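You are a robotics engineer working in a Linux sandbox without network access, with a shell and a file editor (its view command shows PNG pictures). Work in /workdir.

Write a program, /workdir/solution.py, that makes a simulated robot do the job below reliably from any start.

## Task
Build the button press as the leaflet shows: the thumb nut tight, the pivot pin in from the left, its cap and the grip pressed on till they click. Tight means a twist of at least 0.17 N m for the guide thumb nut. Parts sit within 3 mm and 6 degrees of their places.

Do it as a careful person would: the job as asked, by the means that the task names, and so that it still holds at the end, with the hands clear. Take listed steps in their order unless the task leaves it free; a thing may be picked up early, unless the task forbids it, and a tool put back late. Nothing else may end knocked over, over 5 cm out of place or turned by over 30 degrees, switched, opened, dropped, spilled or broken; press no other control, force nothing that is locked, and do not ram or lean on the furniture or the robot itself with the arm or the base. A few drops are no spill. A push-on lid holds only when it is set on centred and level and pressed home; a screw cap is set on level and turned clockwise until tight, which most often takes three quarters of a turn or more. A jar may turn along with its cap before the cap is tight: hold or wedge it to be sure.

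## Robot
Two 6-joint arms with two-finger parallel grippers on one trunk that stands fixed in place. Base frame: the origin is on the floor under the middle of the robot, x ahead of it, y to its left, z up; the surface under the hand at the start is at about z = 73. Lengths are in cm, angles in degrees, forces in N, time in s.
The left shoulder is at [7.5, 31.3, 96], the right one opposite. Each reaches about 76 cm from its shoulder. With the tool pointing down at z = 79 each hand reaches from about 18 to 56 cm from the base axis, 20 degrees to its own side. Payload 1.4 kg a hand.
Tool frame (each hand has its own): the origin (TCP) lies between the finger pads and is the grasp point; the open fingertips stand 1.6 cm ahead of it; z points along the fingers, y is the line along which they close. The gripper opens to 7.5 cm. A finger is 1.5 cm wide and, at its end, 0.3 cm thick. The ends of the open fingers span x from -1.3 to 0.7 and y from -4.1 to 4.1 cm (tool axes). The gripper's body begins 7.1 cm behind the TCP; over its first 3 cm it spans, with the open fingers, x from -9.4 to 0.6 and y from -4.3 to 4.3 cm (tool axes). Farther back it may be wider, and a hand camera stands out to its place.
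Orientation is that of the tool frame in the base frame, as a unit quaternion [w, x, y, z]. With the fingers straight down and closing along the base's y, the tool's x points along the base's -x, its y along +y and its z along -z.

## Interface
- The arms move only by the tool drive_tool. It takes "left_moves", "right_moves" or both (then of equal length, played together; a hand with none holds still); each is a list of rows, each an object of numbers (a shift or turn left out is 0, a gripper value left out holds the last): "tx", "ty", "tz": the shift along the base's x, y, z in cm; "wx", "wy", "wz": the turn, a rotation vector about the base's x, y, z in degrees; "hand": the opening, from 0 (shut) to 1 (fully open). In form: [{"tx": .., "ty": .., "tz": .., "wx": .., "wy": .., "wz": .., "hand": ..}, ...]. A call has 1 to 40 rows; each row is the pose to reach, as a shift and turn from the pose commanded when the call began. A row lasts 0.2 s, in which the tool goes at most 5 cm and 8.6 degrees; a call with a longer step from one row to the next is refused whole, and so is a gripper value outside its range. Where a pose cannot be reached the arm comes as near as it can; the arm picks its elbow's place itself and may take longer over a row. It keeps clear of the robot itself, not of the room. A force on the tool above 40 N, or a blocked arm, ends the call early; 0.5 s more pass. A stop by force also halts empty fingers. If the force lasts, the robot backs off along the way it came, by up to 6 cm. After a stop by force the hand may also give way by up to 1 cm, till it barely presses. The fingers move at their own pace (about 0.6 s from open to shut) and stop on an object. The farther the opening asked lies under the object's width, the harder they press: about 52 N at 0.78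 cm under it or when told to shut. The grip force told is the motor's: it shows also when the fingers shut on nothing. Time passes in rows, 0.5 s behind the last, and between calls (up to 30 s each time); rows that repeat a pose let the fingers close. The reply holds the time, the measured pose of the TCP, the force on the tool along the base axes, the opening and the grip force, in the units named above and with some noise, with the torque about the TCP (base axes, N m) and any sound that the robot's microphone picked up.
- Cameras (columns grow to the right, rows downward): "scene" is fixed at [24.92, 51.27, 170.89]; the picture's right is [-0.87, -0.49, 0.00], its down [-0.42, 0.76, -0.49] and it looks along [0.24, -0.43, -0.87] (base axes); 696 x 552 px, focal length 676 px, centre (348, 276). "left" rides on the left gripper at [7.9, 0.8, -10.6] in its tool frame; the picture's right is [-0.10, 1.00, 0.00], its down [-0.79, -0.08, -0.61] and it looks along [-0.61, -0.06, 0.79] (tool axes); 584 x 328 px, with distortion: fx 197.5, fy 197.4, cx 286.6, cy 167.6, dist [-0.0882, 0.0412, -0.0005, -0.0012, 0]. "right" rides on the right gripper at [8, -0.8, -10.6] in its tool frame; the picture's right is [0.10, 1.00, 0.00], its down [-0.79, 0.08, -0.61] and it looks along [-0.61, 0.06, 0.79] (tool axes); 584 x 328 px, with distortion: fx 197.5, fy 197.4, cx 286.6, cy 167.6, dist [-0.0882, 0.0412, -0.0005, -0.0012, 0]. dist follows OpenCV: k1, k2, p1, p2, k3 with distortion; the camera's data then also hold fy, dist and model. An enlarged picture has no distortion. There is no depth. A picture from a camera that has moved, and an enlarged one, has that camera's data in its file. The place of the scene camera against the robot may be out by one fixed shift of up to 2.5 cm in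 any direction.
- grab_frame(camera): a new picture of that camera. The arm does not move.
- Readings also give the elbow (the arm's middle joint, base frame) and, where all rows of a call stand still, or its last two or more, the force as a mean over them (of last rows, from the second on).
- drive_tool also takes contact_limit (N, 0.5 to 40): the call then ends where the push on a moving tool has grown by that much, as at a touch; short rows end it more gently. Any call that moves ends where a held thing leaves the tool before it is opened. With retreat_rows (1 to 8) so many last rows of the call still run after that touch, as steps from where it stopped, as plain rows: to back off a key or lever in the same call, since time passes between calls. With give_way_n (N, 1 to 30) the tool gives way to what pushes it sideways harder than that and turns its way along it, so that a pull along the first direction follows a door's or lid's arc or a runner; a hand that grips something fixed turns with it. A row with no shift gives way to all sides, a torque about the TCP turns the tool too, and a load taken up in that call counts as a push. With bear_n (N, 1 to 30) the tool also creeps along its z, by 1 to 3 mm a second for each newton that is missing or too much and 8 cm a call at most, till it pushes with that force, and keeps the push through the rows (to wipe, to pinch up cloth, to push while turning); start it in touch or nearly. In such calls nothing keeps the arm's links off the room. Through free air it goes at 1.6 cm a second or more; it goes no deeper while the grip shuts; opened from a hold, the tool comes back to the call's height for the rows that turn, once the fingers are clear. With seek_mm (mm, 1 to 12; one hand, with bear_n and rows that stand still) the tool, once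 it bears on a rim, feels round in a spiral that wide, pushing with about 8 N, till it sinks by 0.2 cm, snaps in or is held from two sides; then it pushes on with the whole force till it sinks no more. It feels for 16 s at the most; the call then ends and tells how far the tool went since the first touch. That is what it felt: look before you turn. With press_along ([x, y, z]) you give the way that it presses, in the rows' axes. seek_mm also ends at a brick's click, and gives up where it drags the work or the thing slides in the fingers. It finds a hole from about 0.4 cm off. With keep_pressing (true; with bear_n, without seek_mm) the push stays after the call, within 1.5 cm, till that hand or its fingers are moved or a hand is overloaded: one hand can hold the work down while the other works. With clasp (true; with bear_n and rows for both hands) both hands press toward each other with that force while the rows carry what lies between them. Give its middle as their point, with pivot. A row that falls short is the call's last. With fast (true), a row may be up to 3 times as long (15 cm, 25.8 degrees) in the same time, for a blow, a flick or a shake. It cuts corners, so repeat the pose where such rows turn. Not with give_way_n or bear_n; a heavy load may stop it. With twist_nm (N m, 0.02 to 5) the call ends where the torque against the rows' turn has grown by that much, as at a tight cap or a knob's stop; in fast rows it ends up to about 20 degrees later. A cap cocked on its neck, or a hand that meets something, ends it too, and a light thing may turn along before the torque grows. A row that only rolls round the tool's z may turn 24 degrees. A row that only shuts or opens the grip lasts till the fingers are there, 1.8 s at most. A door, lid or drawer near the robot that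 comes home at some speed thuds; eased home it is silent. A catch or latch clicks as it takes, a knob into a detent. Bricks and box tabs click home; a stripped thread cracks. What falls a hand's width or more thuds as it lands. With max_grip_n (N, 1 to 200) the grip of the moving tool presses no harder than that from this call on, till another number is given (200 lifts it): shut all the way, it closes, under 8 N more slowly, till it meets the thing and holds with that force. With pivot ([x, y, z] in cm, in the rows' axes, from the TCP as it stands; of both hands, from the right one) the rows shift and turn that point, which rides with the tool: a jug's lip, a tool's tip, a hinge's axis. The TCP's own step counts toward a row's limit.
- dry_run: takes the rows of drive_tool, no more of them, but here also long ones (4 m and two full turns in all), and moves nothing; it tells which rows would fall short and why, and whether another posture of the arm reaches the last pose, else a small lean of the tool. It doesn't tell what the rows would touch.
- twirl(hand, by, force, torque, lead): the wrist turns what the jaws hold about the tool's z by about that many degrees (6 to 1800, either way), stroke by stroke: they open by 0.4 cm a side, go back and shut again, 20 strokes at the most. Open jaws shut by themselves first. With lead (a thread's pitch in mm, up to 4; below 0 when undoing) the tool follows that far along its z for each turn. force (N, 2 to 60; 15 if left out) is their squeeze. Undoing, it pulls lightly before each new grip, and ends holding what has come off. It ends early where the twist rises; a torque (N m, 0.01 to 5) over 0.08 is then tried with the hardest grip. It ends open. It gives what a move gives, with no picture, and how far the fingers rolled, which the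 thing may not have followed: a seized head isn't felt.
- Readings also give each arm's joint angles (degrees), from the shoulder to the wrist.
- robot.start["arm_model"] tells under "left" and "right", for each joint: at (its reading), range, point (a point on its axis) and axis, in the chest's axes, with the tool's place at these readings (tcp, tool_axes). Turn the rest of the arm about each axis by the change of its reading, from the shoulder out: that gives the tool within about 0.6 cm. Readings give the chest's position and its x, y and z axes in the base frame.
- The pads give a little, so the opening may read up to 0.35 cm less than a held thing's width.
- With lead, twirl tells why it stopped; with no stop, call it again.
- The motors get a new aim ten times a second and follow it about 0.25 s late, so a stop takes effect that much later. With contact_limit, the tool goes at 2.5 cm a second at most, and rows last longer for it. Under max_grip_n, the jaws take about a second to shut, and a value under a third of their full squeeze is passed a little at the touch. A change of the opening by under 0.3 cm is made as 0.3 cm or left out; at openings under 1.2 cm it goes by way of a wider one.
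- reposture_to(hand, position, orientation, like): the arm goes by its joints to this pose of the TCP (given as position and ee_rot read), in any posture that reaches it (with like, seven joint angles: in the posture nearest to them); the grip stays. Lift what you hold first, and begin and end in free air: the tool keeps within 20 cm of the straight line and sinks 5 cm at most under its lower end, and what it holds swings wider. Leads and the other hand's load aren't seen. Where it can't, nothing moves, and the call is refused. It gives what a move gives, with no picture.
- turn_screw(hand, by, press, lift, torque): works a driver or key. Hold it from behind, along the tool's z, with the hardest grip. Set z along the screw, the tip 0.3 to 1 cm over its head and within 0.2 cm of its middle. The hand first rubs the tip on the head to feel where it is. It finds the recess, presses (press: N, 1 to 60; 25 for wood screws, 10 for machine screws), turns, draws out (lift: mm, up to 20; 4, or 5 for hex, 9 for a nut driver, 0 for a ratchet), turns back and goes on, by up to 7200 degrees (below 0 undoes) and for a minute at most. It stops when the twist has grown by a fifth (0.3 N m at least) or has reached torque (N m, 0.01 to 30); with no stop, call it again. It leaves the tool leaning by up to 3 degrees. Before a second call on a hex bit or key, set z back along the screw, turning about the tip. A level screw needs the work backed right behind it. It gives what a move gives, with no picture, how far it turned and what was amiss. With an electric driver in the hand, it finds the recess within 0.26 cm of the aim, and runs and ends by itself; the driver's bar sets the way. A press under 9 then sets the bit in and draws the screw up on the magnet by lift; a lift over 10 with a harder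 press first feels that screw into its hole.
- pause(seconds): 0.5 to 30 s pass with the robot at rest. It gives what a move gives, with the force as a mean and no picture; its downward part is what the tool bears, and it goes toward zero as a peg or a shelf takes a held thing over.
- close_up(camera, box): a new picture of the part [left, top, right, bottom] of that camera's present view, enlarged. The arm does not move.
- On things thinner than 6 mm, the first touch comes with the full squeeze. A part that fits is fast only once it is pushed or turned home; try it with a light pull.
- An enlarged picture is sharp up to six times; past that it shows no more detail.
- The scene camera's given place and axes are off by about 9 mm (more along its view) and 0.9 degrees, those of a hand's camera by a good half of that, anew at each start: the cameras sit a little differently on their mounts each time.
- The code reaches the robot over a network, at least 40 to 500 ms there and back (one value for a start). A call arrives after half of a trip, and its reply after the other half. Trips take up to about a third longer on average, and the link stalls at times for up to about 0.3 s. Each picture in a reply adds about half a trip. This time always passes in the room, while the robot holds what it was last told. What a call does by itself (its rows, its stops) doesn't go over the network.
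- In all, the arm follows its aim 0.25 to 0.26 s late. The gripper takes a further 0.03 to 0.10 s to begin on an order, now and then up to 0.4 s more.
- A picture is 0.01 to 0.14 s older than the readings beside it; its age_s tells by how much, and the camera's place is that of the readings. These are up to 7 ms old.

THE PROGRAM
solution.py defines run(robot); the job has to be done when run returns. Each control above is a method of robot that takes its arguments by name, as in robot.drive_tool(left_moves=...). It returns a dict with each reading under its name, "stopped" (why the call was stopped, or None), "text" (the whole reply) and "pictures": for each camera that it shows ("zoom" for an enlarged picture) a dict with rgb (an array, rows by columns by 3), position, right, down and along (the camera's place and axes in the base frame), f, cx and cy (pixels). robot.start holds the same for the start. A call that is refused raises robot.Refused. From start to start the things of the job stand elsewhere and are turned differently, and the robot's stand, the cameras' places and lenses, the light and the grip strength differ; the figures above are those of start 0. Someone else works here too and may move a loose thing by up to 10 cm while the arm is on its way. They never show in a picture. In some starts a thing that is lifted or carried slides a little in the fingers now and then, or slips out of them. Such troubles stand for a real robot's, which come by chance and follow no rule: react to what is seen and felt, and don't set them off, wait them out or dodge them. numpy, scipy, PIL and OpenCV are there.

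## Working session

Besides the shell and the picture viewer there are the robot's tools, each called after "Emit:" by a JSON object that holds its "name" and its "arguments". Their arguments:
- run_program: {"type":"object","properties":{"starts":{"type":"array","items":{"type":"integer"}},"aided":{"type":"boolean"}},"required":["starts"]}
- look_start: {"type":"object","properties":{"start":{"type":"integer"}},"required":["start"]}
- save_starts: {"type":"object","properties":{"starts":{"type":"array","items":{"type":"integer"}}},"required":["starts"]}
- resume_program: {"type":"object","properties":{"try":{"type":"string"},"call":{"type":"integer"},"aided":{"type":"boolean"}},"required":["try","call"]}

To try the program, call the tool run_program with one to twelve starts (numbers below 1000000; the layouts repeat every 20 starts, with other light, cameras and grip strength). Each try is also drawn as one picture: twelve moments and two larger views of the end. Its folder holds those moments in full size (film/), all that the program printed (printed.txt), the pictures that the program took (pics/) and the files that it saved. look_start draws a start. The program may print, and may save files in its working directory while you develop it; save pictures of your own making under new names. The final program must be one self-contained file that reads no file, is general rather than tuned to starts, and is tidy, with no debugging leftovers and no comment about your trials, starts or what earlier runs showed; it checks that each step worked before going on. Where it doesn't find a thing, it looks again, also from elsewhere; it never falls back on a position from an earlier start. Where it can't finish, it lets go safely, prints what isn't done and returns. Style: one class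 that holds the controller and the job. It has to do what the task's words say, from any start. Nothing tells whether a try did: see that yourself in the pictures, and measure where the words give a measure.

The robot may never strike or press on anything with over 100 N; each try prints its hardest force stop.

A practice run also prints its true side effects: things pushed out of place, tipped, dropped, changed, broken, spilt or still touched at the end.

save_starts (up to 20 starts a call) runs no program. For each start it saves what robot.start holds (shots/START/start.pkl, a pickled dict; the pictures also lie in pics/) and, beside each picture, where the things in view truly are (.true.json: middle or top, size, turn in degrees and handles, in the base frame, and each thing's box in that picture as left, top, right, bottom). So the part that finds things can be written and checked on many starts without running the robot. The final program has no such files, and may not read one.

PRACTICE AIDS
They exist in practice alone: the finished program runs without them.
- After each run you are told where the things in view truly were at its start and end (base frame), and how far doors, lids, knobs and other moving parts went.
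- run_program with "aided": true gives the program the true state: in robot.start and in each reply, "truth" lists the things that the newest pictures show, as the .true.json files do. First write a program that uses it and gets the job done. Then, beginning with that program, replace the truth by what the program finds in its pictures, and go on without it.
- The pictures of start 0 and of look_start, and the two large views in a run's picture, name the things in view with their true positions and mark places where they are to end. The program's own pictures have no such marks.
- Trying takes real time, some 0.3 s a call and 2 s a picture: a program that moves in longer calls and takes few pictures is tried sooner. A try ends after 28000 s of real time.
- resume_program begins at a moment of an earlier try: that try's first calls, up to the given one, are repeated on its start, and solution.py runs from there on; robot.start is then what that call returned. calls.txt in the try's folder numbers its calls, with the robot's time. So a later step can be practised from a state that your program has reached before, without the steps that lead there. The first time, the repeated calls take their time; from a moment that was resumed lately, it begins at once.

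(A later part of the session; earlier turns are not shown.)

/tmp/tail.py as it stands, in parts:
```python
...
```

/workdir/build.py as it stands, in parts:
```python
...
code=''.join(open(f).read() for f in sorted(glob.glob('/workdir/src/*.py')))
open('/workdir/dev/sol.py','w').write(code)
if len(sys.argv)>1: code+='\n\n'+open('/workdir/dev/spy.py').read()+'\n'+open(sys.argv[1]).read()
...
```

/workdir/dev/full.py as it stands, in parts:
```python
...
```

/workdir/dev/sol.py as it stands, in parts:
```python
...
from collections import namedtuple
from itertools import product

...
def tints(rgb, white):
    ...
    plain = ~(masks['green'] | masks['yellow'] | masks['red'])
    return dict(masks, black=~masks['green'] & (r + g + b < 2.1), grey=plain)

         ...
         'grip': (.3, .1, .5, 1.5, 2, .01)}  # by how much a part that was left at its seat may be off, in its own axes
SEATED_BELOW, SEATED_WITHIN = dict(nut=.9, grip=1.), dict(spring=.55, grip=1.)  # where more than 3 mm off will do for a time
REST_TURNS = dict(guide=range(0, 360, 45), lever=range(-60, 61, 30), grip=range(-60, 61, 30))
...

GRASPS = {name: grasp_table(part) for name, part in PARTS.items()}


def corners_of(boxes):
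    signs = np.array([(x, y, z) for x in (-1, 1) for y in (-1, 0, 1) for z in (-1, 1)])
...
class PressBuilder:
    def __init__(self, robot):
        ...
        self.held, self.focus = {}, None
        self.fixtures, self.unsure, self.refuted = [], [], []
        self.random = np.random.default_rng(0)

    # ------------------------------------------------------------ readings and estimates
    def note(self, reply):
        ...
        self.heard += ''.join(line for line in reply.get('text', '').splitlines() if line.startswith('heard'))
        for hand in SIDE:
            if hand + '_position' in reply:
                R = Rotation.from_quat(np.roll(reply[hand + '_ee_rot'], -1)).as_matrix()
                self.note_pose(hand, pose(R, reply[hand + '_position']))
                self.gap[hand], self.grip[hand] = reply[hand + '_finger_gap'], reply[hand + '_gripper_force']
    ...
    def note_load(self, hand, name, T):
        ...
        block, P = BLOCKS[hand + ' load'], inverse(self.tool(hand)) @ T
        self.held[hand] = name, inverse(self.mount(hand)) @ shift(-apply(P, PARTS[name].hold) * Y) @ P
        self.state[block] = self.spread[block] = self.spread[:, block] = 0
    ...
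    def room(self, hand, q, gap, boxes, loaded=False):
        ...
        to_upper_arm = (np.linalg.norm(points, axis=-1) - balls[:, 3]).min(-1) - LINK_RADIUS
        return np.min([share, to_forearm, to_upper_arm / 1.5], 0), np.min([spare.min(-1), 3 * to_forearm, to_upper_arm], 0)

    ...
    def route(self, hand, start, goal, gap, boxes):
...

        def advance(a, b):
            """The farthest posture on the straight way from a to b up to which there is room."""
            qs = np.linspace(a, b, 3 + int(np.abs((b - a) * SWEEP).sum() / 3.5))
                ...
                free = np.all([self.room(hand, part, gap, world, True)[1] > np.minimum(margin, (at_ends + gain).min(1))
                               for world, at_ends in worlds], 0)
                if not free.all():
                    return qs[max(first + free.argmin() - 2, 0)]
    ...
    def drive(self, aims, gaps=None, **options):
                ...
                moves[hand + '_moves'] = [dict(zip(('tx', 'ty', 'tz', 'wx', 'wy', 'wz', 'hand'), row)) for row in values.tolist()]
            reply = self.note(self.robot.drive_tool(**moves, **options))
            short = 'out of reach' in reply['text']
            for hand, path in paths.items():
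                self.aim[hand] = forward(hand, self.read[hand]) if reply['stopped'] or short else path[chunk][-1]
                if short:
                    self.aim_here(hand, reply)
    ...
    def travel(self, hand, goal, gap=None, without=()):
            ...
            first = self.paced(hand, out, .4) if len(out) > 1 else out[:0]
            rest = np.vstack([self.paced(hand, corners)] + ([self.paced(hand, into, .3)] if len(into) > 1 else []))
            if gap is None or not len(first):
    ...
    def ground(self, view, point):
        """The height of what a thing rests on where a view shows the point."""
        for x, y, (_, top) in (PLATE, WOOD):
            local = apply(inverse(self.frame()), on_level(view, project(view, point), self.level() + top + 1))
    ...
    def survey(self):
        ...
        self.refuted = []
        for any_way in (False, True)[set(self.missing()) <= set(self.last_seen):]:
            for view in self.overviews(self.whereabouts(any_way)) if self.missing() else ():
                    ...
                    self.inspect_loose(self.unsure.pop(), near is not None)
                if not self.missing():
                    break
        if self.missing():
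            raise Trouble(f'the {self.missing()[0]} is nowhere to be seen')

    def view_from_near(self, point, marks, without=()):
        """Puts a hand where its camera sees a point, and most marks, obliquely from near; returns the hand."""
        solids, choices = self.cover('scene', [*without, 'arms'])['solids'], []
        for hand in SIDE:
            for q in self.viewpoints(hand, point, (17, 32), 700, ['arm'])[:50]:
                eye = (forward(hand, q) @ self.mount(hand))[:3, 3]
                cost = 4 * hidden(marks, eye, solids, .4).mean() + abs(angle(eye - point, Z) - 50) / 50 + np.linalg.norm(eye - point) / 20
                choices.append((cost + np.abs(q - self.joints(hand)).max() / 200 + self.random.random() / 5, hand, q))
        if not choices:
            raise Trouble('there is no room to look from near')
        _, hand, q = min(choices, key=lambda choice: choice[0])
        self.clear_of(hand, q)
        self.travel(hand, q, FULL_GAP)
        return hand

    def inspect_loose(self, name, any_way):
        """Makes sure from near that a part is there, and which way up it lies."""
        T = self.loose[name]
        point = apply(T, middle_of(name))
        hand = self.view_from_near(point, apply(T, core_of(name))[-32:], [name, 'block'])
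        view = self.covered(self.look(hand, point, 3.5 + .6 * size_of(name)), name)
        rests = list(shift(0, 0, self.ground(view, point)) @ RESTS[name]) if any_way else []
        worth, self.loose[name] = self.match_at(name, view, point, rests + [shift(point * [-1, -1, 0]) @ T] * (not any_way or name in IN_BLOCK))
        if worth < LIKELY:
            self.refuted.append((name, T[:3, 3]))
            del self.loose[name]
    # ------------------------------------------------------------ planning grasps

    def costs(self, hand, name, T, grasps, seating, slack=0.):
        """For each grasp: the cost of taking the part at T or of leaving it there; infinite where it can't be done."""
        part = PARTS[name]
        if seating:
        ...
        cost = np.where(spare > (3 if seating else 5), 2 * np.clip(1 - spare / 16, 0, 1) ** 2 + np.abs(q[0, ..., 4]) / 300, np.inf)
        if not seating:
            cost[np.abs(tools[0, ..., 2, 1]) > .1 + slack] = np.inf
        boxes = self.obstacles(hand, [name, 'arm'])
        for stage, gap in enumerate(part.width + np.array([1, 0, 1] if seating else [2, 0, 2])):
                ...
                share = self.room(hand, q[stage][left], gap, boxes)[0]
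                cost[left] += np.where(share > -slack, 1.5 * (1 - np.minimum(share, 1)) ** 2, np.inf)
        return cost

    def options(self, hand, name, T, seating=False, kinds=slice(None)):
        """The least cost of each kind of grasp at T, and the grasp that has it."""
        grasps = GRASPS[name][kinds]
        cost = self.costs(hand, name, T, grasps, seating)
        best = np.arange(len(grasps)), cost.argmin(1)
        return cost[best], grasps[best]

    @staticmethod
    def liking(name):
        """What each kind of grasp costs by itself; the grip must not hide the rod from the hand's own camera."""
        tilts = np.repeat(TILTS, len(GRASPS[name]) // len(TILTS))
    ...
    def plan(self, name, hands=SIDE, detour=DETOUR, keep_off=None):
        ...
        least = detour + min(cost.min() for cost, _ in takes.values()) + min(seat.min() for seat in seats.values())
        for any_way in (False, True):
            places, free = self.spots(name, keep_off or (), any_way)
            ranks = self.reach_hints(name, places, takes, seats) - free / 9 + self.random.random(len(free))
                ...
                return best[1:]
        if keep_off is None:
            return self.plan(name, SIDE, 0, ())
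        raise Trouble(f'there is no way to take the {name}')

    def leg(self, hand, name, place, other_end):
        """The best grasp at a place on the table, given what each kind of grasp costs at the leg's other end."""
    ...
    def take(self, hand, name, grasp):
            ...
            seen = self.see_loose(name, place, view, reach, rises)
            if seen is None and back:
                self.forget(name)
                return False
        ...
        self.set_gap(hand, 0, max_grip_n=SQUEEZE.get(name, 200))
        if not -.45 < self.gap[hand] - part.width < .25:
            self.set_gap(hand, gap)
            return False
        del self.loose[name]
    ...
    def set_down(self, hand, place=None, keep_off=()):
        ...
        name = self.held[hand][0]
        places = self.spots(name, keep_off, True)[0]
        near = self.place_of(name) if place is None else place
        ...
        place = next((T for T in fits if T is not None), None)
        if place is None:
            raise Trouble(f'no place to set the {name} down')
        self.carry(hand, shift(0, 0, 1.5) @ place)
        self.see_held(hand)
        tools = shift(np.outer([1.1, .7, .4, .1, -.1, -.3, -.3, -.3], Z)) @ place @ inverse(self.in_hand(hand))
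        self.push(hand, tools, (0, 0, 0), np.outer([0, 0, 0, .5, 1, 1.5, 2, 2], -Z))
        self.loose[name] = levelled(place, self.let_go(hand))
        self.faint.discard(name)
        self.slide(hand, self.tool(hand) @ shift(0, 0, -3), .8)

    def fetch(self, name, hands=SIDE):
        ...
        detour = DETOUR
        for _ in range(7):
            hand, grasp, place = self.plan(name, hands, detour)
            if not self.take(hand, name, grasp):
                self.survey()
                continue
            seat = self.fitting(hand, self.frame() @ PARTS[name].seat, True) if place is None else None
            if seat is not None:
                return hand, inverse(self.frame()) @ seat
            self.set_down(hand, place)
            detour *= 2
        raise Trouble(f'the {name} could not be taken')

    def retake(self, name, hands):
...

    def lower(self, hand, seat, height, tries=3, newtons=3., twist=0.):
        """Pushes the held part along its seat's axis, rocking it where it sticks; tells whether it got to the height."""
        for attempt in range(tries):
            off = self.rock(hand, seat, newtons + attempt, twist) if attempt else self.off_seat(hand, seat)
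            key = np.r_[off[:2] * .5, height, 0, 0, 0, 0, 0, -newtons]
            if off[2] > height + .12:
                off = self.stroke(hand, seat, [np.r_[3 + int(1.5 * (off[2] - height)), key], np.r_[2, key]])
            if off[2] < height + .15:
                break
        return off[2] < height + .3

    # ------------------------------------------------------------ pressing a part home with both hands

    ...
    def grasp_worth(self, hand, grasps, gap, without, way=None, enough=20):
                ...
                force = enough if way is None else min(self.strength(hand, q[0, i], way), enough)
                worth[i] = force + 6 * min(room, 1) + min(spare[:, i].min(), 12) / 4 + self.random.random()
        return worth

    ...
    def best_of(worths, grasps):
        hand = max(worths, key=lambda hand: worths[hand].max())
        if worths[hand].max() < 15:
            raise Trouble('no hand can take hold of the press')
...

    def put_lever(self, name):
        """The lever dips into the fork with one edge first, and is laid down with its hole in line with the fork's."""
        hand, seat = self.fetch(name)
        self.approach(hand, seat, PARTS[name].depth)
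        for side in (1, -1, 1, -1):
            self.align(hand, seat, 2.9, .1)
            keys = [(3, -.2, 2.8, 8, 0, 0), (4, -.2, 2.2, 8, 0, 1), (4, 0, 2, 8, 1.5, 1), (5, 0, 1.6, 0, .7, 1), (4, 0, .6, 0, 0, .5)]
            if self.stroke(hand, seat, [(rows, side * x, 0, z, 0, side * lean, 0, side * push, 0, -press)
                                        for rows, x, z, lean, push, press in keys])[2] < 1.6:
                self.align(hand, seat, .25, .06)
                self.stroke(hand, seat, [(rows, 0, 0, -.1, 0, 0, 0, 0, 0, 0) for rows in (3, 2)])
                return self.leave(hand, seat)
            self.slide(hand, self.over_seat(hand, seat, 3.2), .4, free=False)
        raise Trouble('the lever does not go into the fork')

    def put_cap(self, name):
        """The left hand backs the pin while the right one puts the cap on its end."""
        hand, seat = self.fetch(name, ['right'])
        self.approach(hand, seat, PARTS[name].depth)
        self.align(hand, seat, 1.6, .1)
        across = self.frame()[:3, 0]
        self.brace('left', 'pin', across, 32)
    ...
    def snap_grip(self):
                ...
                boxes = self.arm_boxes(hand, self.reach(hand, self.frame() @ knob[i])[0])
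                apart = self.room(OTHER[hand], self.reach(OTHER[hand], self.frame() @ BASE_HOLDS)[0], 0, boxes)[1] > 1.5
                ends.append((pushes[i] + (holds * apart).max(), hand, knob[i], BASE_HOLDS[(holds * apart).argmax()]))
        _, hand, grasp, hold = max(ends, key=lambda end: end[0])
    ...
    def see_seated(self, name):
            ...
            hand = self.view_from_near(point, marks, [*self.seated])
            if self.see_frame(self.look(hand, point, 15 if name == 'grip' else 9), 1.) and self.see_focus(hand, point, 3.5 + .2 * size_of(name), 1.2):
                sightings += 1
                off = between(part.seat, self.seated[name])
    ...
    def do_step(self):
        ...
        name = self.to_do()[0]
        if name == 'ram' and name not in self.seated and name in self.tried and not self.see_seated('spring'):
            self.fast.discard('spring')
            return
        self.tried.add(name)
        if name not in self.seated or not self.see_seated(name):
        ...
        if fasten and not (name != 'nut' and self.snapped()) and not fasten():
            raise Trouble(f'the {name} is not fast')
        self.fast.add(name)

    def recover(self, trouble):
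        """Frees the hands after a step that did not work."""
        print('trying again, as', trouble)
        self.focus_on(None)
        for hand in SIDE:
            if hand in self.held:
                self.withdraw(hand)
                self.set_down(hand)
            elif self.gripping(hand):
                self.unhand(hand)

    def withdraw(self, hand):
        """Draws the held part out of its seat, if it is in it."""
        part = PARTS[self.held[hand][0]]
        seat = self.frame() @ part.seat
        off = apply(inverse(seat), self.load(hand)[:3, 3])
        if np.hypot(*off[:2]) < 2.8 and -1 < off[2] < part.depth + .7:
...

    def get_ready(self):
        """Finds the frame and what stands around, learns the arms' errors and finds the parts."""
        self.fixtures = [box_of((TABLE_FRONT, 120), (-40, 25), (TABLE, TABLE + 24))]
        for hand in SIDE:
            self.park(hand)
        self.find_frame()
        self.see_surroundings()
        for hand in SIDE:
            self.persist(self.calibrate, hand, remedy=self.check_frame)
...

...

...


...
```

View /tmp/b.png

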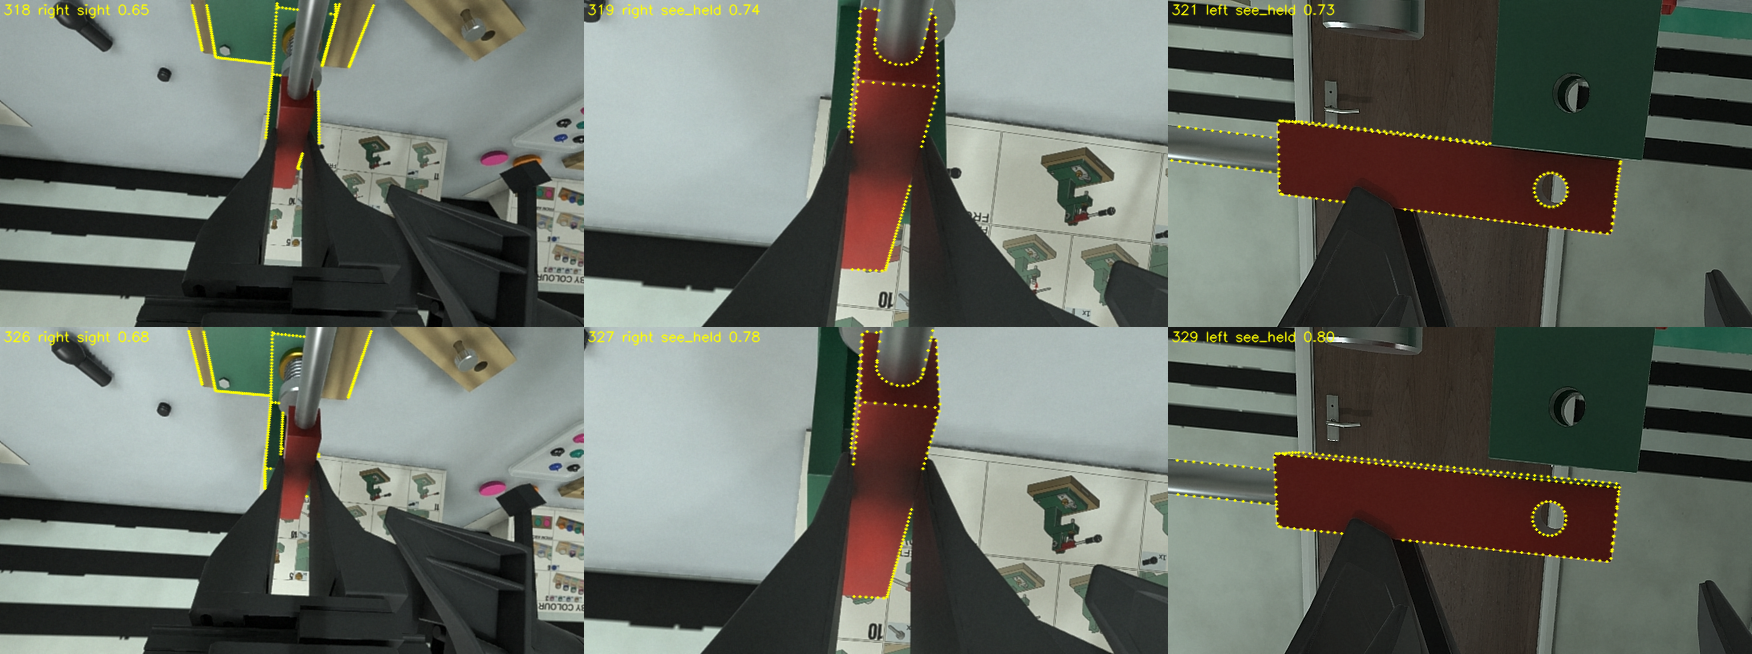

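View /tmp/a.png

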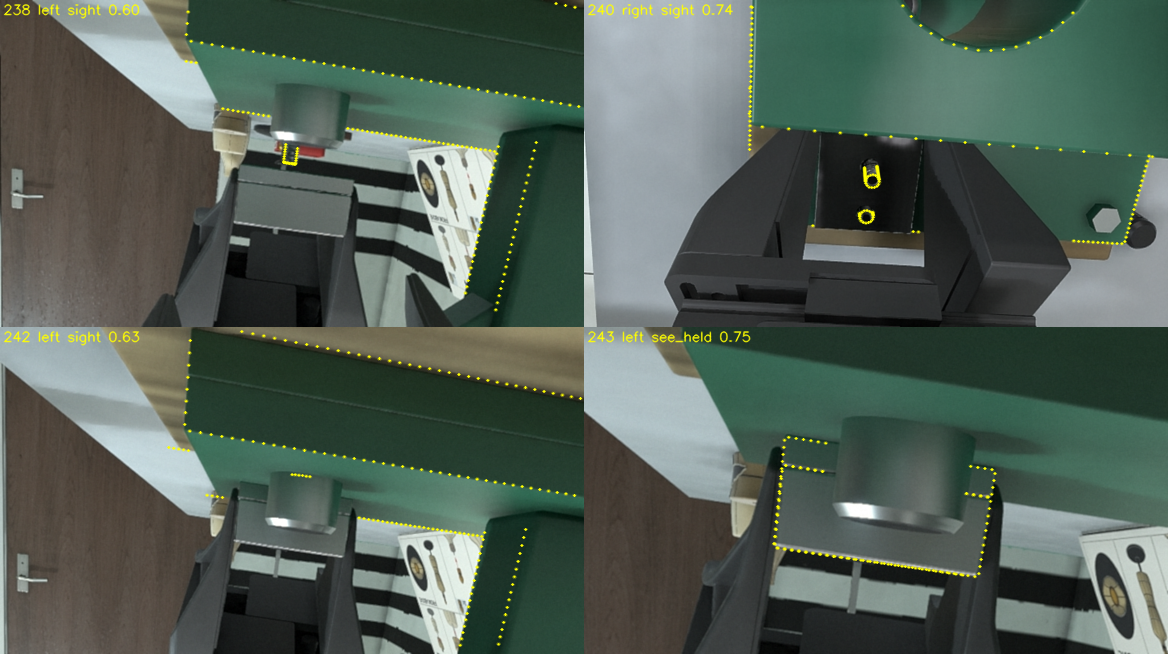

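```bash
cd /workdir; grep -n "STEP pin" -A62 runs/042_start52/log.txt | cut -c1-200 | grep -v "v[0-9]* .* held True" | head -60; for s in 43 55; do grep "STEP pin" -A45 runs/042_start$s/log.txt | grep " #\|DONE" | cut -c1-150; done
```

```text
400:[#734 t=1207 real=1185 cpu=145] STEP pin
401-[#734 t=1207 real=1185 cpu=145] plan pin left 20 None
402-   v331 pin loose 0.59 [-0.16  0.09 -0.48]
403-   v332 pin loose 0.61 [-0.04  0.06 -0.01]
404-   settle in 3
406-[#746 t=1225 real=1194 cpu=146] take left pin True gap 1.86 [-13.  40.  85.  36.   2.   2.]
407-   v334 left frame ok 0.64 [ 0.03  0.02  0.01  0.01  0.   -0.05]
409-   v336 right frame ok 0.62 [-0.01 -0.01  0.03  0.   -0.01 -0.  ]
411-   settle in 4
412-   v338 left frame ok 0.65 [ 0.01  0.01  0.    0.01  0.   -0.02]
414-   v340 right frame ok 0.62 [ 0.   -0.    0.01  0.   -0.   -0.  ]
416-   settle in 4
417-   #768 rock [-0.02 -0.06  4.76] -> [-0.05 -0.08  4.07 -0.09  0.31 -0.27] lag [-0.5 -0.6 -0.7 -1.2] [ 0.2  0.9  0.5 -0. ]
418-[#768 t=1251 real=1221 cpu=147] enter ['left'] None
419-   #769 lower [-0.05 -0.08  4.07] -> [ 0.7  -0.81  0.8  -1.23 -0.78 -0.26] lag [-0.5 -0.6 -0.7 -1.2] [ 0.2  0.9  0.5 -0. ]
420-   #770 rock [ 0.7  -0.81  0.8 ] -> [ 0.84 -0.26  0.37 -0.09 -1.65 -0.18] lag [-0.5 -0.6 -0.7 -1.2] [ 0.2  0.9  0.5 -0. ]
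421-   #771 lower [ 0.84 -0.26  0.37] -> [ 0.75 -0.22 -0.29 -0.18 -0.87  0.28] lag [-0.5 -0.6 -0.7 -1.2] [ 0.2  0.9  0.5 -0. ]
422-[#771 t=1259 real=1239 cpu=147] lower ['left'] True
423-   v342 left frame FAILED 0.45 [0. 0. 0. 0. 0. 0.]
424-   v343 left frame FAILED 0.45 [0. 0. 0. 0. 0. 0.]
426-   v345 right frame ok 0.53 [ 1.01  0.61 -0.   -0.    0.01 -5.02]
428-[#779 t=1265 real=1251 cpu=149] leave ['left'] None
429-   v347 right frame ok 0.60 [-0.01  0.04  0.01  0.01 -0.01 -0.13]
430-   v348 right focus pin True 0.59 [-0.02  0.03  0.9  -1.01 -1.35 -0.  ]
431-   v349 right frame ok 0.62 [-0.    0.01  0.    0.   -0.   -0.06]
432-   v350 right focus pin True 0.57 [-0.04  0.03  0.88 -0.95 -1.59 -0.  ]
433-[#785 t=1270 real=1257 cpu=151] see_seated ['pin'] False
434-[#785 t=1270 real=1257 cpu=151] TROUBLE pin the pin does not sit well
435-[#785 t=1270 real=1257 cpu=151] recover [Trouble('the pin does not sit well')] None
436-   v351 scene frame ok 0.67 [-0.03 -0.07  0.01 -0.   -0.    0.13]
437-   v353 grip loose 0.56 [ 0.01  0.05 -0.09]
438-   v354 cap loose 0.62 [-0.02  0.    0.03]
439-[#791 t=1284 real=1268 cpu=153] survey 4 pics; sought [] errors {'block': 1.8} frame [ 48.02 -11.06 -88.29] ([47.1, -10.1], -87.0, 0)
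440:[#791 t=1284 real=1268 cpu=153] STEP pin
441-   v355 right frame ok 0.60 [-0.    0.    0.    0.   -0.   -0.02]
442-   v356 right focus pin True 0.64 [-0.05  0.02  0.87 -0.77 -1.71 -0.  ]
443-   v357 right frame ok 0.58 [ 0.    0.01  0.    0.   -0.    0.01]
444-   v358 right focus pin True 0.55 [-0.05  0.    0.87 -0.83 -1.63 -0.  ]
445-[#798 t=1296 real=1276 cpu=156] see_seated ['pin'] False
446-   v359 left frame ok 0.67 [-0.   -0.01  0.01  0.    0.01  0.04]
447-[#807 t=1321 real=1293 cpu=157] retake ['pin'] left
448-   v360 left frame ok 0.68 [-0.   -0.01  0.   -0.    0.01  0.03]
450-   v362 right frame ok 0.59 [ 0.01 -0.   -0.01  0.    0.   -0.01]
452-   settle in 3
453-   v364 left frame ok 0.70 [-0.   -0.01  0.01  0.    0.01  0.02]
455-   v366 right frame ok 0.57 [ 0.01 -0.   -0.    0.    0.   -0.01]
457-   settle in 4
458-   #828 rock [-0.07  0.03  4.92] -> [-0.03 -0.09  4.1  -0.03 -0.6   0.06] lag [-0.3 -0.7 -0.5 -1.2] [ 0.1  0.7  0.8 -0. ]
459-[#828 t=1343 real=1316 cpu=158] enter ['left'] None
460-   #829 lower [-0.03 -0.09  4.1 ] -> [-0.15 -0.12  0.03  0.41  0.11  0.33] lag [-0.3 -0.7 -0.5 -1.2] [ 0.1  0.7  0.8 -0. ]
461-[#829 t=1346 real=1321 cpu=158] lower ['left'] True
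462-   v368 left frame ok 0.57 [-0.   -0.    0.   -0.    0.    0.02]
464-   v370 right frame ok 0.65 [ 0.05  0.36 -0.   -0.    0.   -0.34]
465-   v371 right held False 0.52 [0. 0. 0.] [0. 0. 0.]
466-[#836 t=1350 real=1328 cpu=159] leave ['left'] None
467-   v372 right frame ok 0.56 [ 0.03 -0.15 -0.    0.   -0.    0.08]
468-   v373 right focus pin True 0.56 [-0.05 -0.06 -0.    0.39 -0.19 -0.  ]
469-[#840 t=1360 real=1334 cpu=160] see_seated ['pin'] True
470-[#840 t=1360 real=1334 cpu=160] DONE pin (array([-0.09,  5.45, 22.7 ]), 90, -176.0)
471-[#840 t=1360 real=1334 cpu=160] CHECKPOINT pin call 840
   #874 rock [-0.09  0.05  4.75] -> [-0.05  0.07  4.23 -0.07  0.03 -0.03] lag [-0.4 -1.  -0.6 -1.5] [ 0.6  0.7  0.4 -0. ]
   #875 lower [-0.05  0.07  4.23] -> [-0.03  0.02 -0.09 -0.08 -0.22  0.14] lag [-0.4 -1.  -0.6 -1.5] [ 0.6  0.7  0.4 -0. ]
[#886 t=1781 real=1754 cpu=293] DONE pin (array([-0.08,  5.55, 22.7 ]), 90, 3.0)
   #911 rock [-0.12  0.09  4.79] -> [-0.05  0.08  4.1   0.2  -0.39  0.  ] lag [-0.5 -1.  -0.6 -1.3] [ 0.4  0.6  0.9 -0.1]
   #912 lower [-0.05  0.08  4.1 ] -> [-0.    0.07 -0.05 -0.13 -0.39  0.25] lag [-0.5 -1.  -0.6 -1.3] [ 0.4  0.6  0.9 -0.1]
[#923 t=1535 real=1481 cpu=140] DONE pin (array([-0.11,  5.42, 22.7 ]), 90, 3.0)
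```

```bash
cd /workdir; cp -r src /tmp/src_044; cat > /tmp/e1.py <<'EOF'
import sys;sys.path.insert(0,'/workdir/dev')
from ed import *
# tints
sub("black=~masks['green'] & (r + g + b < 2.1)","black=~masks['green'] & (r + g + b < 2.1) & (r - b < .15)")
# cross grasps
sub("""GRASPS = {name: grasp_table(part) for name, part in PARTS.items()}
""","""GRASPS = {name: grasp_table(part) for name, part in PARTS.items()}
CROSS_GRASPS = np.array([shift(0, 0, 1) @ pose(turn(1, a)) @ shift(0, 0, -.5) @ grasp_poses(PARTS['lever'], np.array(tilt), spin)
                         for a in (90, -90) for spin in (90, -90) for tilt in (0, 10, 20)])  # on the lever's top and bottom
""")
sub("""        self.held[hand] = name, inverse(self.mount(hand)) @ shift(-apply(P, PARTS[name].hold) * Y) @ P""",
"""        self.held[hand] = name, inverse(self.mount(hand)) @ shift(-apply(P, PARTS[name].hold + .55 * Z) * Y) @ P""")
sub("""        if not -.45 < self.gap[hand] - part.width < .25:
            self.set_gap(hand, gap)
            return False""","""        if not -.45 < self.gap[hand] - (part.height if abs(grasp[2, 1]) > .7 else part.width) < .25:
            self.set_gap(hand, gap)
            return False""")
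sub("""            if seen is None and back:
                self.forget(name)""","""            if seen is None and back and self.shows(view, name):
                self.forget(name)""")
# costs
sub("""        if not seating:
            cost[np.abs(tools[0, ..., 2, 1]) > .1 + slack] = np.inf
""","""        if not seating and not slack:
            cost[np.abs(tools[0, ..., 2, 1]) > .1] = np.inf
""")
sub("""                cost[left] += np.where(share > -slack, 1.5 * (1 - np.minimum(share, 1)) ** 2, np.inf)
        return cost
""","""                cost[left] += np.where(share > -slack, 1.5 * (1 - np.minimum(share, 1)) ** 2, np.inf)
        left = np.isfinite(cost)
        mark = apply(rises[1], .3 * Z) if seating else apply(T, middle_of(name))
        eyes = (tools[1 if seating else 2][left] @ self.mount(hand))[:, :3, 3]
        crossing = SIDE[hand] * (T[1, 3] - apply(tools[0][left], -WRIST_TO_TOOL)[:, 1])
        cost[left] += hidden(eyes, mark, moved(self.frame(), FRAME_SHAPE)['solids']) + seating * np.clip(crossing / 20, 0, 1)
        return cost + self.dislike(hand, tools[0])

    def dislike(self, hand, tools):
        \"\"\"How much tool poses are like those in which this hand has failed at the present step.\"\"\"
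        return sum(np.clip(3 * (tools[..., :3, :3] * T[:3, :3]).sum((-1, -2)) - 7.5, 0, 1)
                   * (np.linalg.norm(tools[..., :3, 3] - T[:3, 3], axis=-1) < 8) for T in self.failed[hand])
""")
sub("""        self.fixtures, self.unsure, self.refuted = [], [], []
""","""        self.fixtures, self.unsure, self.refuted = [], [], []
        self.failed = {hand: [] for hand in SIDE}
""")
sub("""                worth[i] = force + 6 * min(room, 1) + min(spare[:, i].min(), 12) / 4 + self.random.random()
        return worth""","""                worth[i] = force + 6 * min(room, 1) + min(spare[:, i].min(), 12) / 4 + self.random.random()
        return worth * .9 ** self.dislike(hand, self.frame() @ grasps)""")
sub("""        if worths[hand].max() < 15:""","""        if worths[hand].max() < 12:""")
sub("""        for hand in SIDE:
            if hand in self.held:
                self.withdraw(hand)""","""        for hand in SIDE:
            self.failed[hand].append(self.tool(hand))
            if hand in self.held:
                self.withdraw(hand)""")
sub("""            raise Trouble(f'the {name} is not fast')
        self.fast.add(name)""","""            raise Trouble(f'the {name} is not fast')
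        self.fast.add(name)
        self.failed = {hand: [] for hand in SIDE}""")
sub("""        if name == 'ram' and name not in self.seated and name in self.tried and not self.see_seated('spring'):
            self.fast.discard('spring')
            return
""","""        passed = dict(ram='spring', pin='lever').get(name)
        if passed and name not in self.seated and name in self.tried and not self.see_seated(passed):
            self.fast.discard(passed)
            return
""")
sub("dict(spring=.55, grip=1.)  # where more than 3 mm off will do for a time","dict(spring=.55, lever=.2, grip=1.)  # cm, if not the usual")
# spots
method('spots','''
    def spots(self, name, rests, keep_off=()):
        """Free places on the table where a part may be set down in these ways, as its poses, and the room around them."""
        grid = np.array([(x, y, self.level()) for x in range(33, 62, 3) for y in range(-58, 41, 3)], float)
        boxes = self.obstacles('left', [name, 'arm'])[1:] + list(keep_off)
        rests = [pose(turn(2, heading(self.frame()[:3, 0]) + a)) @ rest for rest in rests
                 for a in ([0] if is_round(name, rest) else REST_TURNS.get(name, range(0, 360, 45)))]
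        places = np.array([shift(grid) @ rest for rest in rests]).reshape(-1, 4, 4)
        points = apply(places, corners_of(PARTS[name].boxes))
        free = np.minimum(distance(points, boxes).min(1), 1 + points[..., 0].min(1) - TABLE_FRONT)
        return places[free > 3.5], free[free > 3.5]
''')
sub("""        for any_way in (False, True):
            places, free = self.spots(name, keep_off or (), any_way)""","""        for rests in (RESTS[name][:1], RESTS[name]):
            places, free = self.spots(name, rests, keep_off or ())""")
sub("places = self.spots(name, keep_off, True)[0]","places = self.spots(name, RESTS[name], keep_off)[0]")
sub("""        if place is None:
            raise Trouble(f'no place to set the {name} down')
""","""        if place is None:
            return self.lay_down(hand, tool_axes(np.arange(0, 360, 90), 0) @ self.in_hand(hand)[:3, :3])
""")
sub("""        self.carry(hand, shift(0, 0, 1.5) @ place)
        self.see_held(hand)
        tools = shift(np.outer([1.1, .7, .4, .1, -.1, -.3, -.3, -.3], Z)) @ place @ inverse(self.in_hand(hand))
        self.push(hand, tools, (0, 0, 0), np.outer([0, 0, 0, .5, 1, 1.5, 2, 2], -Z))
        self.loose[name] = levelled(place, self.let_go(hand))
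        self.faint.discard(name)
        self.slide(hand, self.tool(hand) @ shift(0, 0, -3), .8)
""","""        self.put_on_table(hand, place)

    def put_on_table(self, hand, place):
        name = self.held[hand][0]
        self.carry(hand, shift(0, 0, 1.5) @ place)
        self.see_held(hand)
        tools = shift(np.outer([1.1, .7, .4, .1, -.1, -.3, -.3, -.3], Z)) @ place @ inverse(self.in_hand(hand))
        self.push(hand, tools, (0, 0, 0), np.outer([0, 0, 0, .5, 1, 1.5, 2, 2], -Z))
        self.loose[name] = levelled(place, self.let_go(hand))
        self.faint.discard(name)
        self.slide(hand, self.tool(hand) @ shift(0, 0, -3), .8)

    def lay_down(self, hand, turns):
        \"\"\"Lets the held part settle on a free place from one of these attitudes, in which it will not stay.\"\"\"
        name, grasp = self.held[hand][0], inverse(self.in_hand(hand))
        points = np.r_[corners_of(PARTS[name].boxes), apply(grasp, hand_balls(hand, self.gap[hand])[:8, :3])]
        places, free = self.spots(name, [pose(R, -(points @ R[2]).min() * Z) for R in turns])
        q, spare = self.reach(hand, places @ grasp)
        worth = np.minimum(spare, 15) + free - np.abs(q[:, 4]) / 20
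        best = np.argsort(-worth)[:min(400, (spare > 3).sum())]
        shares = self.room(hand, q[best], self.gap[hand], self.obstacles(hand, ['arm']))[0] if len(best) else []
        if np.max(shares, initial=-9) < -1:
            raise Trouble(f'there is no place to set the {name} down')
        self.put_on_table(hand, places[best[np.argmax(worth[best] + 30 * np.minimum(shares, 1))]])
        self.forget(name)

    def tip_lever(self):
        \"\"\"The lever lies on its side: it is leant on one edge so far that it settles upright.\"\"\"
        costs = {hand: self.costs(hand, 'lever', self.loose['lever'], CROSS_GRASPS, False) for hand in SIDE}
        hand = min(SIDE, key=lambda hand: costs[hand].min())
        if not np.isfinite(costs[hand].min()):
            raise Trouble('there is no way to take the lever')
        if self.take(hand, 'lever', CROSS_GRASPS[costs[hand].argmin()]):
            self.lay_down(hand, turn(1, np.sign(self.in_hand(hand)[2, 0]) * np.array([30, 150])))
""")
sub("""        for _ in range(7):
            hand, grasp, place = self.plan(name, hands, detour)
            if not self.take(hand, name, grasp):
                self.survey()
                continue
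""","""        for _ in range(7):
            if name not in self.loose:
                self.survey()
            if name == 'lever' and abs(self.loose[name][2, 0]) > .7:
                self.tip_lever()
                continue
            hand, grasp, place = self.plan(name, hands, detour)
            if not self.take(hand, name, grasp):
                self.failed[hand].append(self.tool(hand))
                self.survey()
                continue
""")
sub("""        if keep_off is None:
            return self.plan(name, SIDE, 0, ())
        raise Trouble(f'there is no way to take the {name}')""","""        if keep_off is None:
            return self.plan(name, SIDE, 0, ())
        if name in self.faint:
            self.refute(name)
        raise Trouble(f'there is no way to take the {name}')""")
after('forget','''
    def refute(self, name):
        """Takes note that what looked like a part is something else."""
        self.refuted.append((name, self.loose.pop(name)[:3, 3]))
''')
sub("""        if worth < LIKELY:
            self.refuted.append((name, T[:3, 3]))
            del self.loose[name]""","""        if worth < LIKELY:
            self.loose[name] = T
            self.refute(name)""")
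sub("""        self.refuted = []
        for any_way""","""        for any_way""")
sub("""                if not self.missing():
                    break
        if self.missing():""","""                if not self.missing():
                    break
        self.refuted = []
        if self.missing():""")
method('view_from_near','''
    def view_from_near(self, point, marks, without=()):
        """Puts a hand where its camera sees a point, and most marks, obliquely from near; returns the hand."""
        solids, choices = self.cover('scene', [*without, 'arms'])['solids'], []
        for distances, hand in product(((17, 32), (30, 48)), SIDE):
            for q in self.viewpoints(hand, point, distances, 700, ['arm'])[:50] if len(choices) < 20 or distances[0] < 20 else ():
                eye = (forward(hand, q) @ self.mount(hand))[:3, 3]
                cost = 4 * hidden(marks, eye, solids, .4).mean() + abs(angle(eye - point, Z) - 50) / 50 + np.linalg.norm(eye - point) / 20
                choices.append((cost + np.abs(q - self.joints(hand)).max() / 200 + self.random.random() / 5, hand, q))
        if not choices:
            raise Trouble('there is no room to look from near')
        _, hand, q = min(choices, key=lambda choice: choice[0])
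        self.clear_of(hand, q)
        self.travel(hand, q, FULL_GAP)
        return hand
''')
method('inspect_loose','''
    def inspect_loose(self, name, any_way):
        """Makes sure from near that a part is there, and which way up it lies."""
        T = self.loose[name]
        point = apply(T, middle_of(name))
        try:
            hand = self.view_from_near(point, apply(T, core_of(name))[-32:], [name, 'block'])
        except Trouble:
            return self.refute(name)
        view = self.covered(self.look(hand, point, 3.5 + .6 * size_of(name)), name)
        rests = list(shift(0, 0, self.ground(view, point)) @ RESTS[name]) if any_way else []
        worth, seen = self.match_at(name, view, point, rests + [shift(point * [-1, -1, 0]) @ T] * (not any_way or name in IN_BLOCK))
        if worth < LIKELY:
            return self.refute(name)
        self.loose[name] = seen
''')
sub("for x, y, (_, top) in (PLATE, WOOD):","for x, y, (_, top) in (ARM, PLATE, WOOD):")
sub("""            if self.see_frame(self.look(hand, point, 15 if name == 'grip' else 9), 1.) and self.see_focus(hand, point, 3.5 + .2 * size_of(name), 1.2):
                sightings += 1""","""            if not self.look_at_frame(hand, point, 15 if name == 'grip' else 9, 1.):
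                self.check_frame()
                point = apply(self.place_of(name), np.array(part.hold) * [0, 0, 1])
            elif self.see_focus(hand, point, 3.5 + .2 * size_of(name), 1.2):
                sightings += 1""")
# lower in stages
method('lower','''
    def lower(self, hand, seat, height, tries=3, newtons=3., twist=0.):
        """Pushes the held part along its seat's axis by stages, rocking it where it sticks; tells whether it got to the height."""
        off, stuck = self.off_seat(hand, seat), 0
        while off[2] > height + .15 and stuck < tries:
            before, goal = off[2], max(height, off[2] - .9)
            off = self.stroke(hand, seat, [np.r_[rows, off[:2] * .5, goal, 0, 0, 0, 0, 0, -newtons] for rows in (3, 1)])
            if off[2] > max(goal + .15, before - .3):
                stuck += 1
                off = self.rock(hand, seat, newtons + stuck, twist) if stuck < tries else off
        return off[2] < height + .3
''')
method('put_lever','''
    def put_lever(self, name):
        """The lever dips into the fork with one edge first, and is laid down with its hole in line with the fork's."""
        hand, seat = self.fetch(name)
        self.approach(hand, seat, PARTS[name].depth)

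        def dip(side, keys):
            return self.stroke(hand, seat, [(rows, side * x, 0, z, 0, side * lean, 0, side * push, 0, -press)
                                            for rows, x, z, lean, push, press in keys])

        for side in (1, -1) * 3:
            self.align(hand, seat, 2.9, .08)
            level = 2.15 - max(dip(side, [(3, -.25, 2.9, 12, 0, 0), (4, -.25, 2.15, 12, 0, 1), (1, -.25, 2.15, 12, 0, 1)])[2] - 2.25, 0)
            off = dip(side, [(2, -.25, level, 12, 0, 1.5), (4, 0, level - .1, 12, 1.2, 1.5), (5, 0, level - .4, 0, .6, 1), (2, 0, level - .5, 0, 0, 1)])
            if off[2] < 2.1 and abs(off[0]) < .4 and self.lower(hand, seat, .6, 2, 1.):
                self.align(hand, seat, .25, .06)
                self.stroke(hand, seat, [(rows, 0, 0, -.1, 0, 0, 0, 0, 0, 0) for rows in (3, 2)])
                return self.leave(hand, seat)
            self.slide(hand, self.over_seat(hand, seat, 3.2), .4, free=False)
        raise Trouble('the lever does not go into the fork')
''')
sub("[1] > 1.5\n                ends.append","[1] > 2.5\n                ends.append")
# routes
sub("3 * to_forearm, to_upper_arm], 0)","7 * to_forearm, to_upper_arm], 0)")
sub("""                               for world, at_ends in worlds], 0)
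""","""                               for world, at_ends in worlds], 0) & (inland(part) > min(0, inland(ends).min()) - 1)
""")
sub("""        def advance(a, b):
""","""        def inland(qs):
            \"\"\"How far a load is from where it could fall off the table.\"\"\"
            x, y = forward(hand, qs)[:, :2, 3].T
            return np.minimum(x - TABLE_FRONT - 3, 50 - np.abs(y)) * (hand in self.held)

        def advance(a, b):
""")
method('paced','''
    def paced(self, hand, corners, speed, boxes=()):
        """Rows along a way through joint angles, starting and ending gently, and slower near the boxes."""
        dense = np.vstack([np.linspace(a, b, 30) for a, b in zip(corners, corners[1:])])
        T = forward(hand, dense)
        steps = between(T[:-1], T[1:]).reshape(-1, 2, 3)
        speed = speed * np.clip(self.room(hand, dense[1:], self.gap[hand], boxes, True)[1] / 5, .45, 1)
        length = np.r_[0, np.cumsum((np.linalg.norm(steps, axis=2) / [4.4, 7.6]).max(1) / speed + 1e-9)]
        count = int(np.ceil(length[-1] + 1.2))
        pace = np.minimum(np.minimum(np.arange(count) + 1, count - np.arange(count)) * .4, 1)
        marks = np.cumsum(pace) / pace.sum() * length[-1]
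        return np.array([np.interp(marks, length, column) for column in dense.T]).T
''')
sub("self.paced(hand, corners)]","self.paced(hand, corners, 1., boxes)]")
sub("""            reply = self.note(self.robot.drive_tool(**moves, **options))
""","""            try:
                reply = self.note(self.robot.drive_tool(**moves, **options))
            except self.robot.Refused as refusal:
                raise Trouble(f'a move was refused: {refusal}') from refusal
""")
method('get_ready','''
    def get_ready(self):
        """Finds the frame and what stands around, learns the arms' errors and finds the parts."""
        self.fixtures = [box_of((TABLE_FRONT, 120), (-40, 25), (TABLE, TABLE + 24))]
        self.persist(self.find_frame, remedy=self.park_both)
        self.see_surroundings()
        for hand in SIDE:
            self.persist(self.calibrate, hand, remedy=self.check_frame)
            self.park_both()
        self.see_surroundings()
        self.persist(self.survey)
        self.see_surroundings()
''')
sub("""        self.persist(self.find_frame, remedy=self.park_both)""","""        self.park_both()
        self.persist(self.find_frame, remedy=self.park_both)""")
after('park','''
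    def park_both(self):
        """Folds both arms away, as far as they get."""
        for hand in [*SIDE] * 2:
            with suppress(Trouble):
                self.park(hand)
''')
sub("from itertools import product","from contextlib import suppress\nfrom itertools import product")
sub("""        for hand in SIDE:
            self.park(hand)
        self.check_frame()""","""        self.park_both()
        self.check_frame()""")
method('build','''
    def build(self):
        try:
            if not self.loose:
                self.get_ready()
            stance = stance_of(self.frame()) + 99 * (not self.seated)
            for _ in range(2 * len(STEPS)):
                if not self.to_do():
                    break
                self.persist(self.survey)
                if np.linalg.norm(stance_gap(stance, stance_of(self.frame())) * STANCE_CM) > 5 and 'lever' not in self.seated:
                    with suppress(Trouble):
                        self.bring_home()
                    stance = stance_of(self.frame())
                self.persist(self.do_step)
        except Trouble as trouble:
            print('Stopped, as', trouble)
            with suppress(Trouble):
                self.free_hands()
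        print('Not done: ' + ', '.join(self.to_do()) if self.to_do() else 'The press is built.')
        self.park_both()
''')
method('recover','''
    def recover(self, trouble):
        print('Trying again, as', trouble)
        for hand in SIDE:
            self.failed[hand].append(self.tool(hand))
        self.free_hands()

    def free_hands(self):
        self.focus_on(None)
        for hand in SIDE:
            if hand in self.held:
                self.withdraw(hand)
                self.set_down(hand)
            elif self.gripping(hand):
                self.unhand(hand)
''')
EOF
python /tmp/e1.py && sed -i 's/s.troubles=0$/s.troubles=0;s.failed={h:[] for h in SIDE}/' dev/spy.py && sed -i 's/inspect_loose set_down enter/inspect_loose set_down lay_down tip_lever refute enter/' dev/spy.py && cat build.py && python build.py dev/full.py
```

```text
#!/usr/bin/env python3
"""build.py [tail.py]: src/*.py -> dev/sol.py and solution.py (with the dev tail if given)"""
import sys,glob
code=''.join(open(f).read() for f in sorted(glob.glob('/workdir/src/*.py')))
open('/workdir/dev/sol.py','w').write(code)
if len(sys.argv)>1: code+='\n\n'+open('/workdir/dev/spy.py').read()+'\n'+open(sys.argv[1]).read()
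open('/workdir/solution.py','w').write(code)
```

```bash
cd /workdir/dev; export OMP_NUM_THREADS=1 OPENBLAS_NUM_THREADS=1; cat > /tmp/t1.py <<'EOF'
import sys;sys.path.insert(0,'/workdir/dev')
from off import *
s=load('042_start40','fail_plan_731')
print(s.loose['lever'].round(2))
t=time.time()
costs={h:s.costs(h,'lever',s.loose['lever'],CROSS_GRASPS,False) for h in SIDE};print(costs)
h=min(SIDE,key=lambda h:costs[h].min());g=CROSS_GRASPS[costs[h].argmin()]
T=s.loose.pop('lever');s.read[h]=joints_for(h,T@g)[0]-s.offsets(h);s.gap[h]=2.;s.note_load(h,'lever',T)
def put(hand,place):
    tool=place@inverse(s.in_hand(hand));q,sp=s.reach(hand,tool);print(place.round(2),q,sp,s.room(hand,q,2.,s.obstacles(hand,['arm'])),s.room(hand,q,2.8,s.obstacles(hand,['arm'])))
    b=hand_balls(hand,2.);z=apply(tool,b[:,:3])[:,2]-s.level();i=np.argsort(z-b[:,3])[:6];print(np.c_[b[i],z[i]])
    s.carry=None;s.loose['lever']=place;del s.held[hand]
s.put_on_table=put
s.lay_down(h,turn(1,np.sign(s.in_hand(h)[2,0])*np.array([30,150])));print(time.time()-t)
for n in (0,3,8):
    s=make(n);s.frame_anchor=at(47,-9,-85);s.loose={k:v for k,v in s.loose.items() if s.in_the_way(s.frame()[None],k)[0]>3 or k=='block'}
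    for name in STEPS:
        t=time.time();c={h:s.seating_costs(h,name) for h in SIDE};print(name,{h:(c[h].min().round(2),np.repeat(TILTS,len(GRASPS[name])//len(TILTS))[c[h].argmin()]) for h in SIDE},round(time.time()-t,2))
        s.seated[name]=PARTS[name].seat;s.loose.pop(name,None)
    break
EOF
python /tmp/t1.py
```

```text
[[  0.     0.01   1.    51.44]
 [ -0.     1.    -0.01 -31.37]
 [ -1.     0.     0.    73.68]
 [  0.     0.     0.     1.  ]]
{'left': array([inf, inf, inf, inf, inf, inf, inf, inf, inf, inf, inf, inf]), 'right': array([ inf,  inf,  inf,  inf,  inf,  inf, 0.  , 0.03, 0.07, 0.  , 0.03, 0.07])}
[[  0.79   0.4    0.46  57.  ]
 [ -0.35   0.92  -0.2  -52.  ]
 [ -0.5    0.     0.87  73.28]
 [  0.     0.     0.     1.  ]] [-24.43  57.23 114.35 -51.82   0.6   90.27] 29.57261496763404 (np.float64(0.8112702634398021), np.float64(0.09156246185302734)) (np.float64(-2.5564365386962886), np.float64(-0.2556436538696289))
[[ 0.65  1.35  1.6   0.05  0.1   0.14]
 [-0.6   1.35  1.6   0.05  0.1   0.14]
 [ 0.65  1.42  1.1   0.08  0.17  0.33]
 [-1.05  1.42  1.1   0.08  0.17  0.33]
 [ 0.65  1.    1.6   0.05  0.1   0.45]
 [-0.6   1.    1.6   0.05  0.1   0.45]]
[#731 t=0 real=0 cpu=1] forget ['lever'] None
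[#731 t=0 real=0 cpu=1] lay_down ['right'] None
0.06170034408569336
die {'left': (np.float64(1.8), np.float64(-40.0)), 'right': (np.float64(1.36), np.float64(-35.0))} 0.11
guide {'left': (np.float64(inf), np.float64(-180.0)), 'right': (np.float64(0.08), np.float64(-25.0))} 0.02
nut {'left': (np.float64(1.54), np.float64(75.0)), 'right': (np.float64(0.0), np.float64(0.0))} 0.14
bush {'left': (np.float64(0.24), np.float64(35.0)), 'right': (np.float64(0.1), np.float64(25.0))} 0.1
spring {'left': (np.float64(0.16), np.float64(30.0)), 'right': (np.float64(0.04), np.float64(25.0))} 0.13
ram {'left': (np.float64(0.34), np.float64(45.0)), 'right': (np.float64(0.01), np.float64(25.0))} 0.09
lever {'left': (np.float64(0.66), np.float64(50.0)), 'right': (np.float64(0.04), np.float64(25.0))} 0.02
pin {'left': (np.float64(0.16), np.float64(20.0)), 'right': (np.float64(1.87), np.float64(80.0))} 0.13
cap {'left': (np.float64(1.92), np.float64(85.0)), 'right': (np.float64(0.23), np.float64(20.0))} 0.15
grip {'left': (np.float64(0.0), np.float64(-55.0)), 'right': (np.float64(0.0), np.float64(-40.0))} 0.13
```

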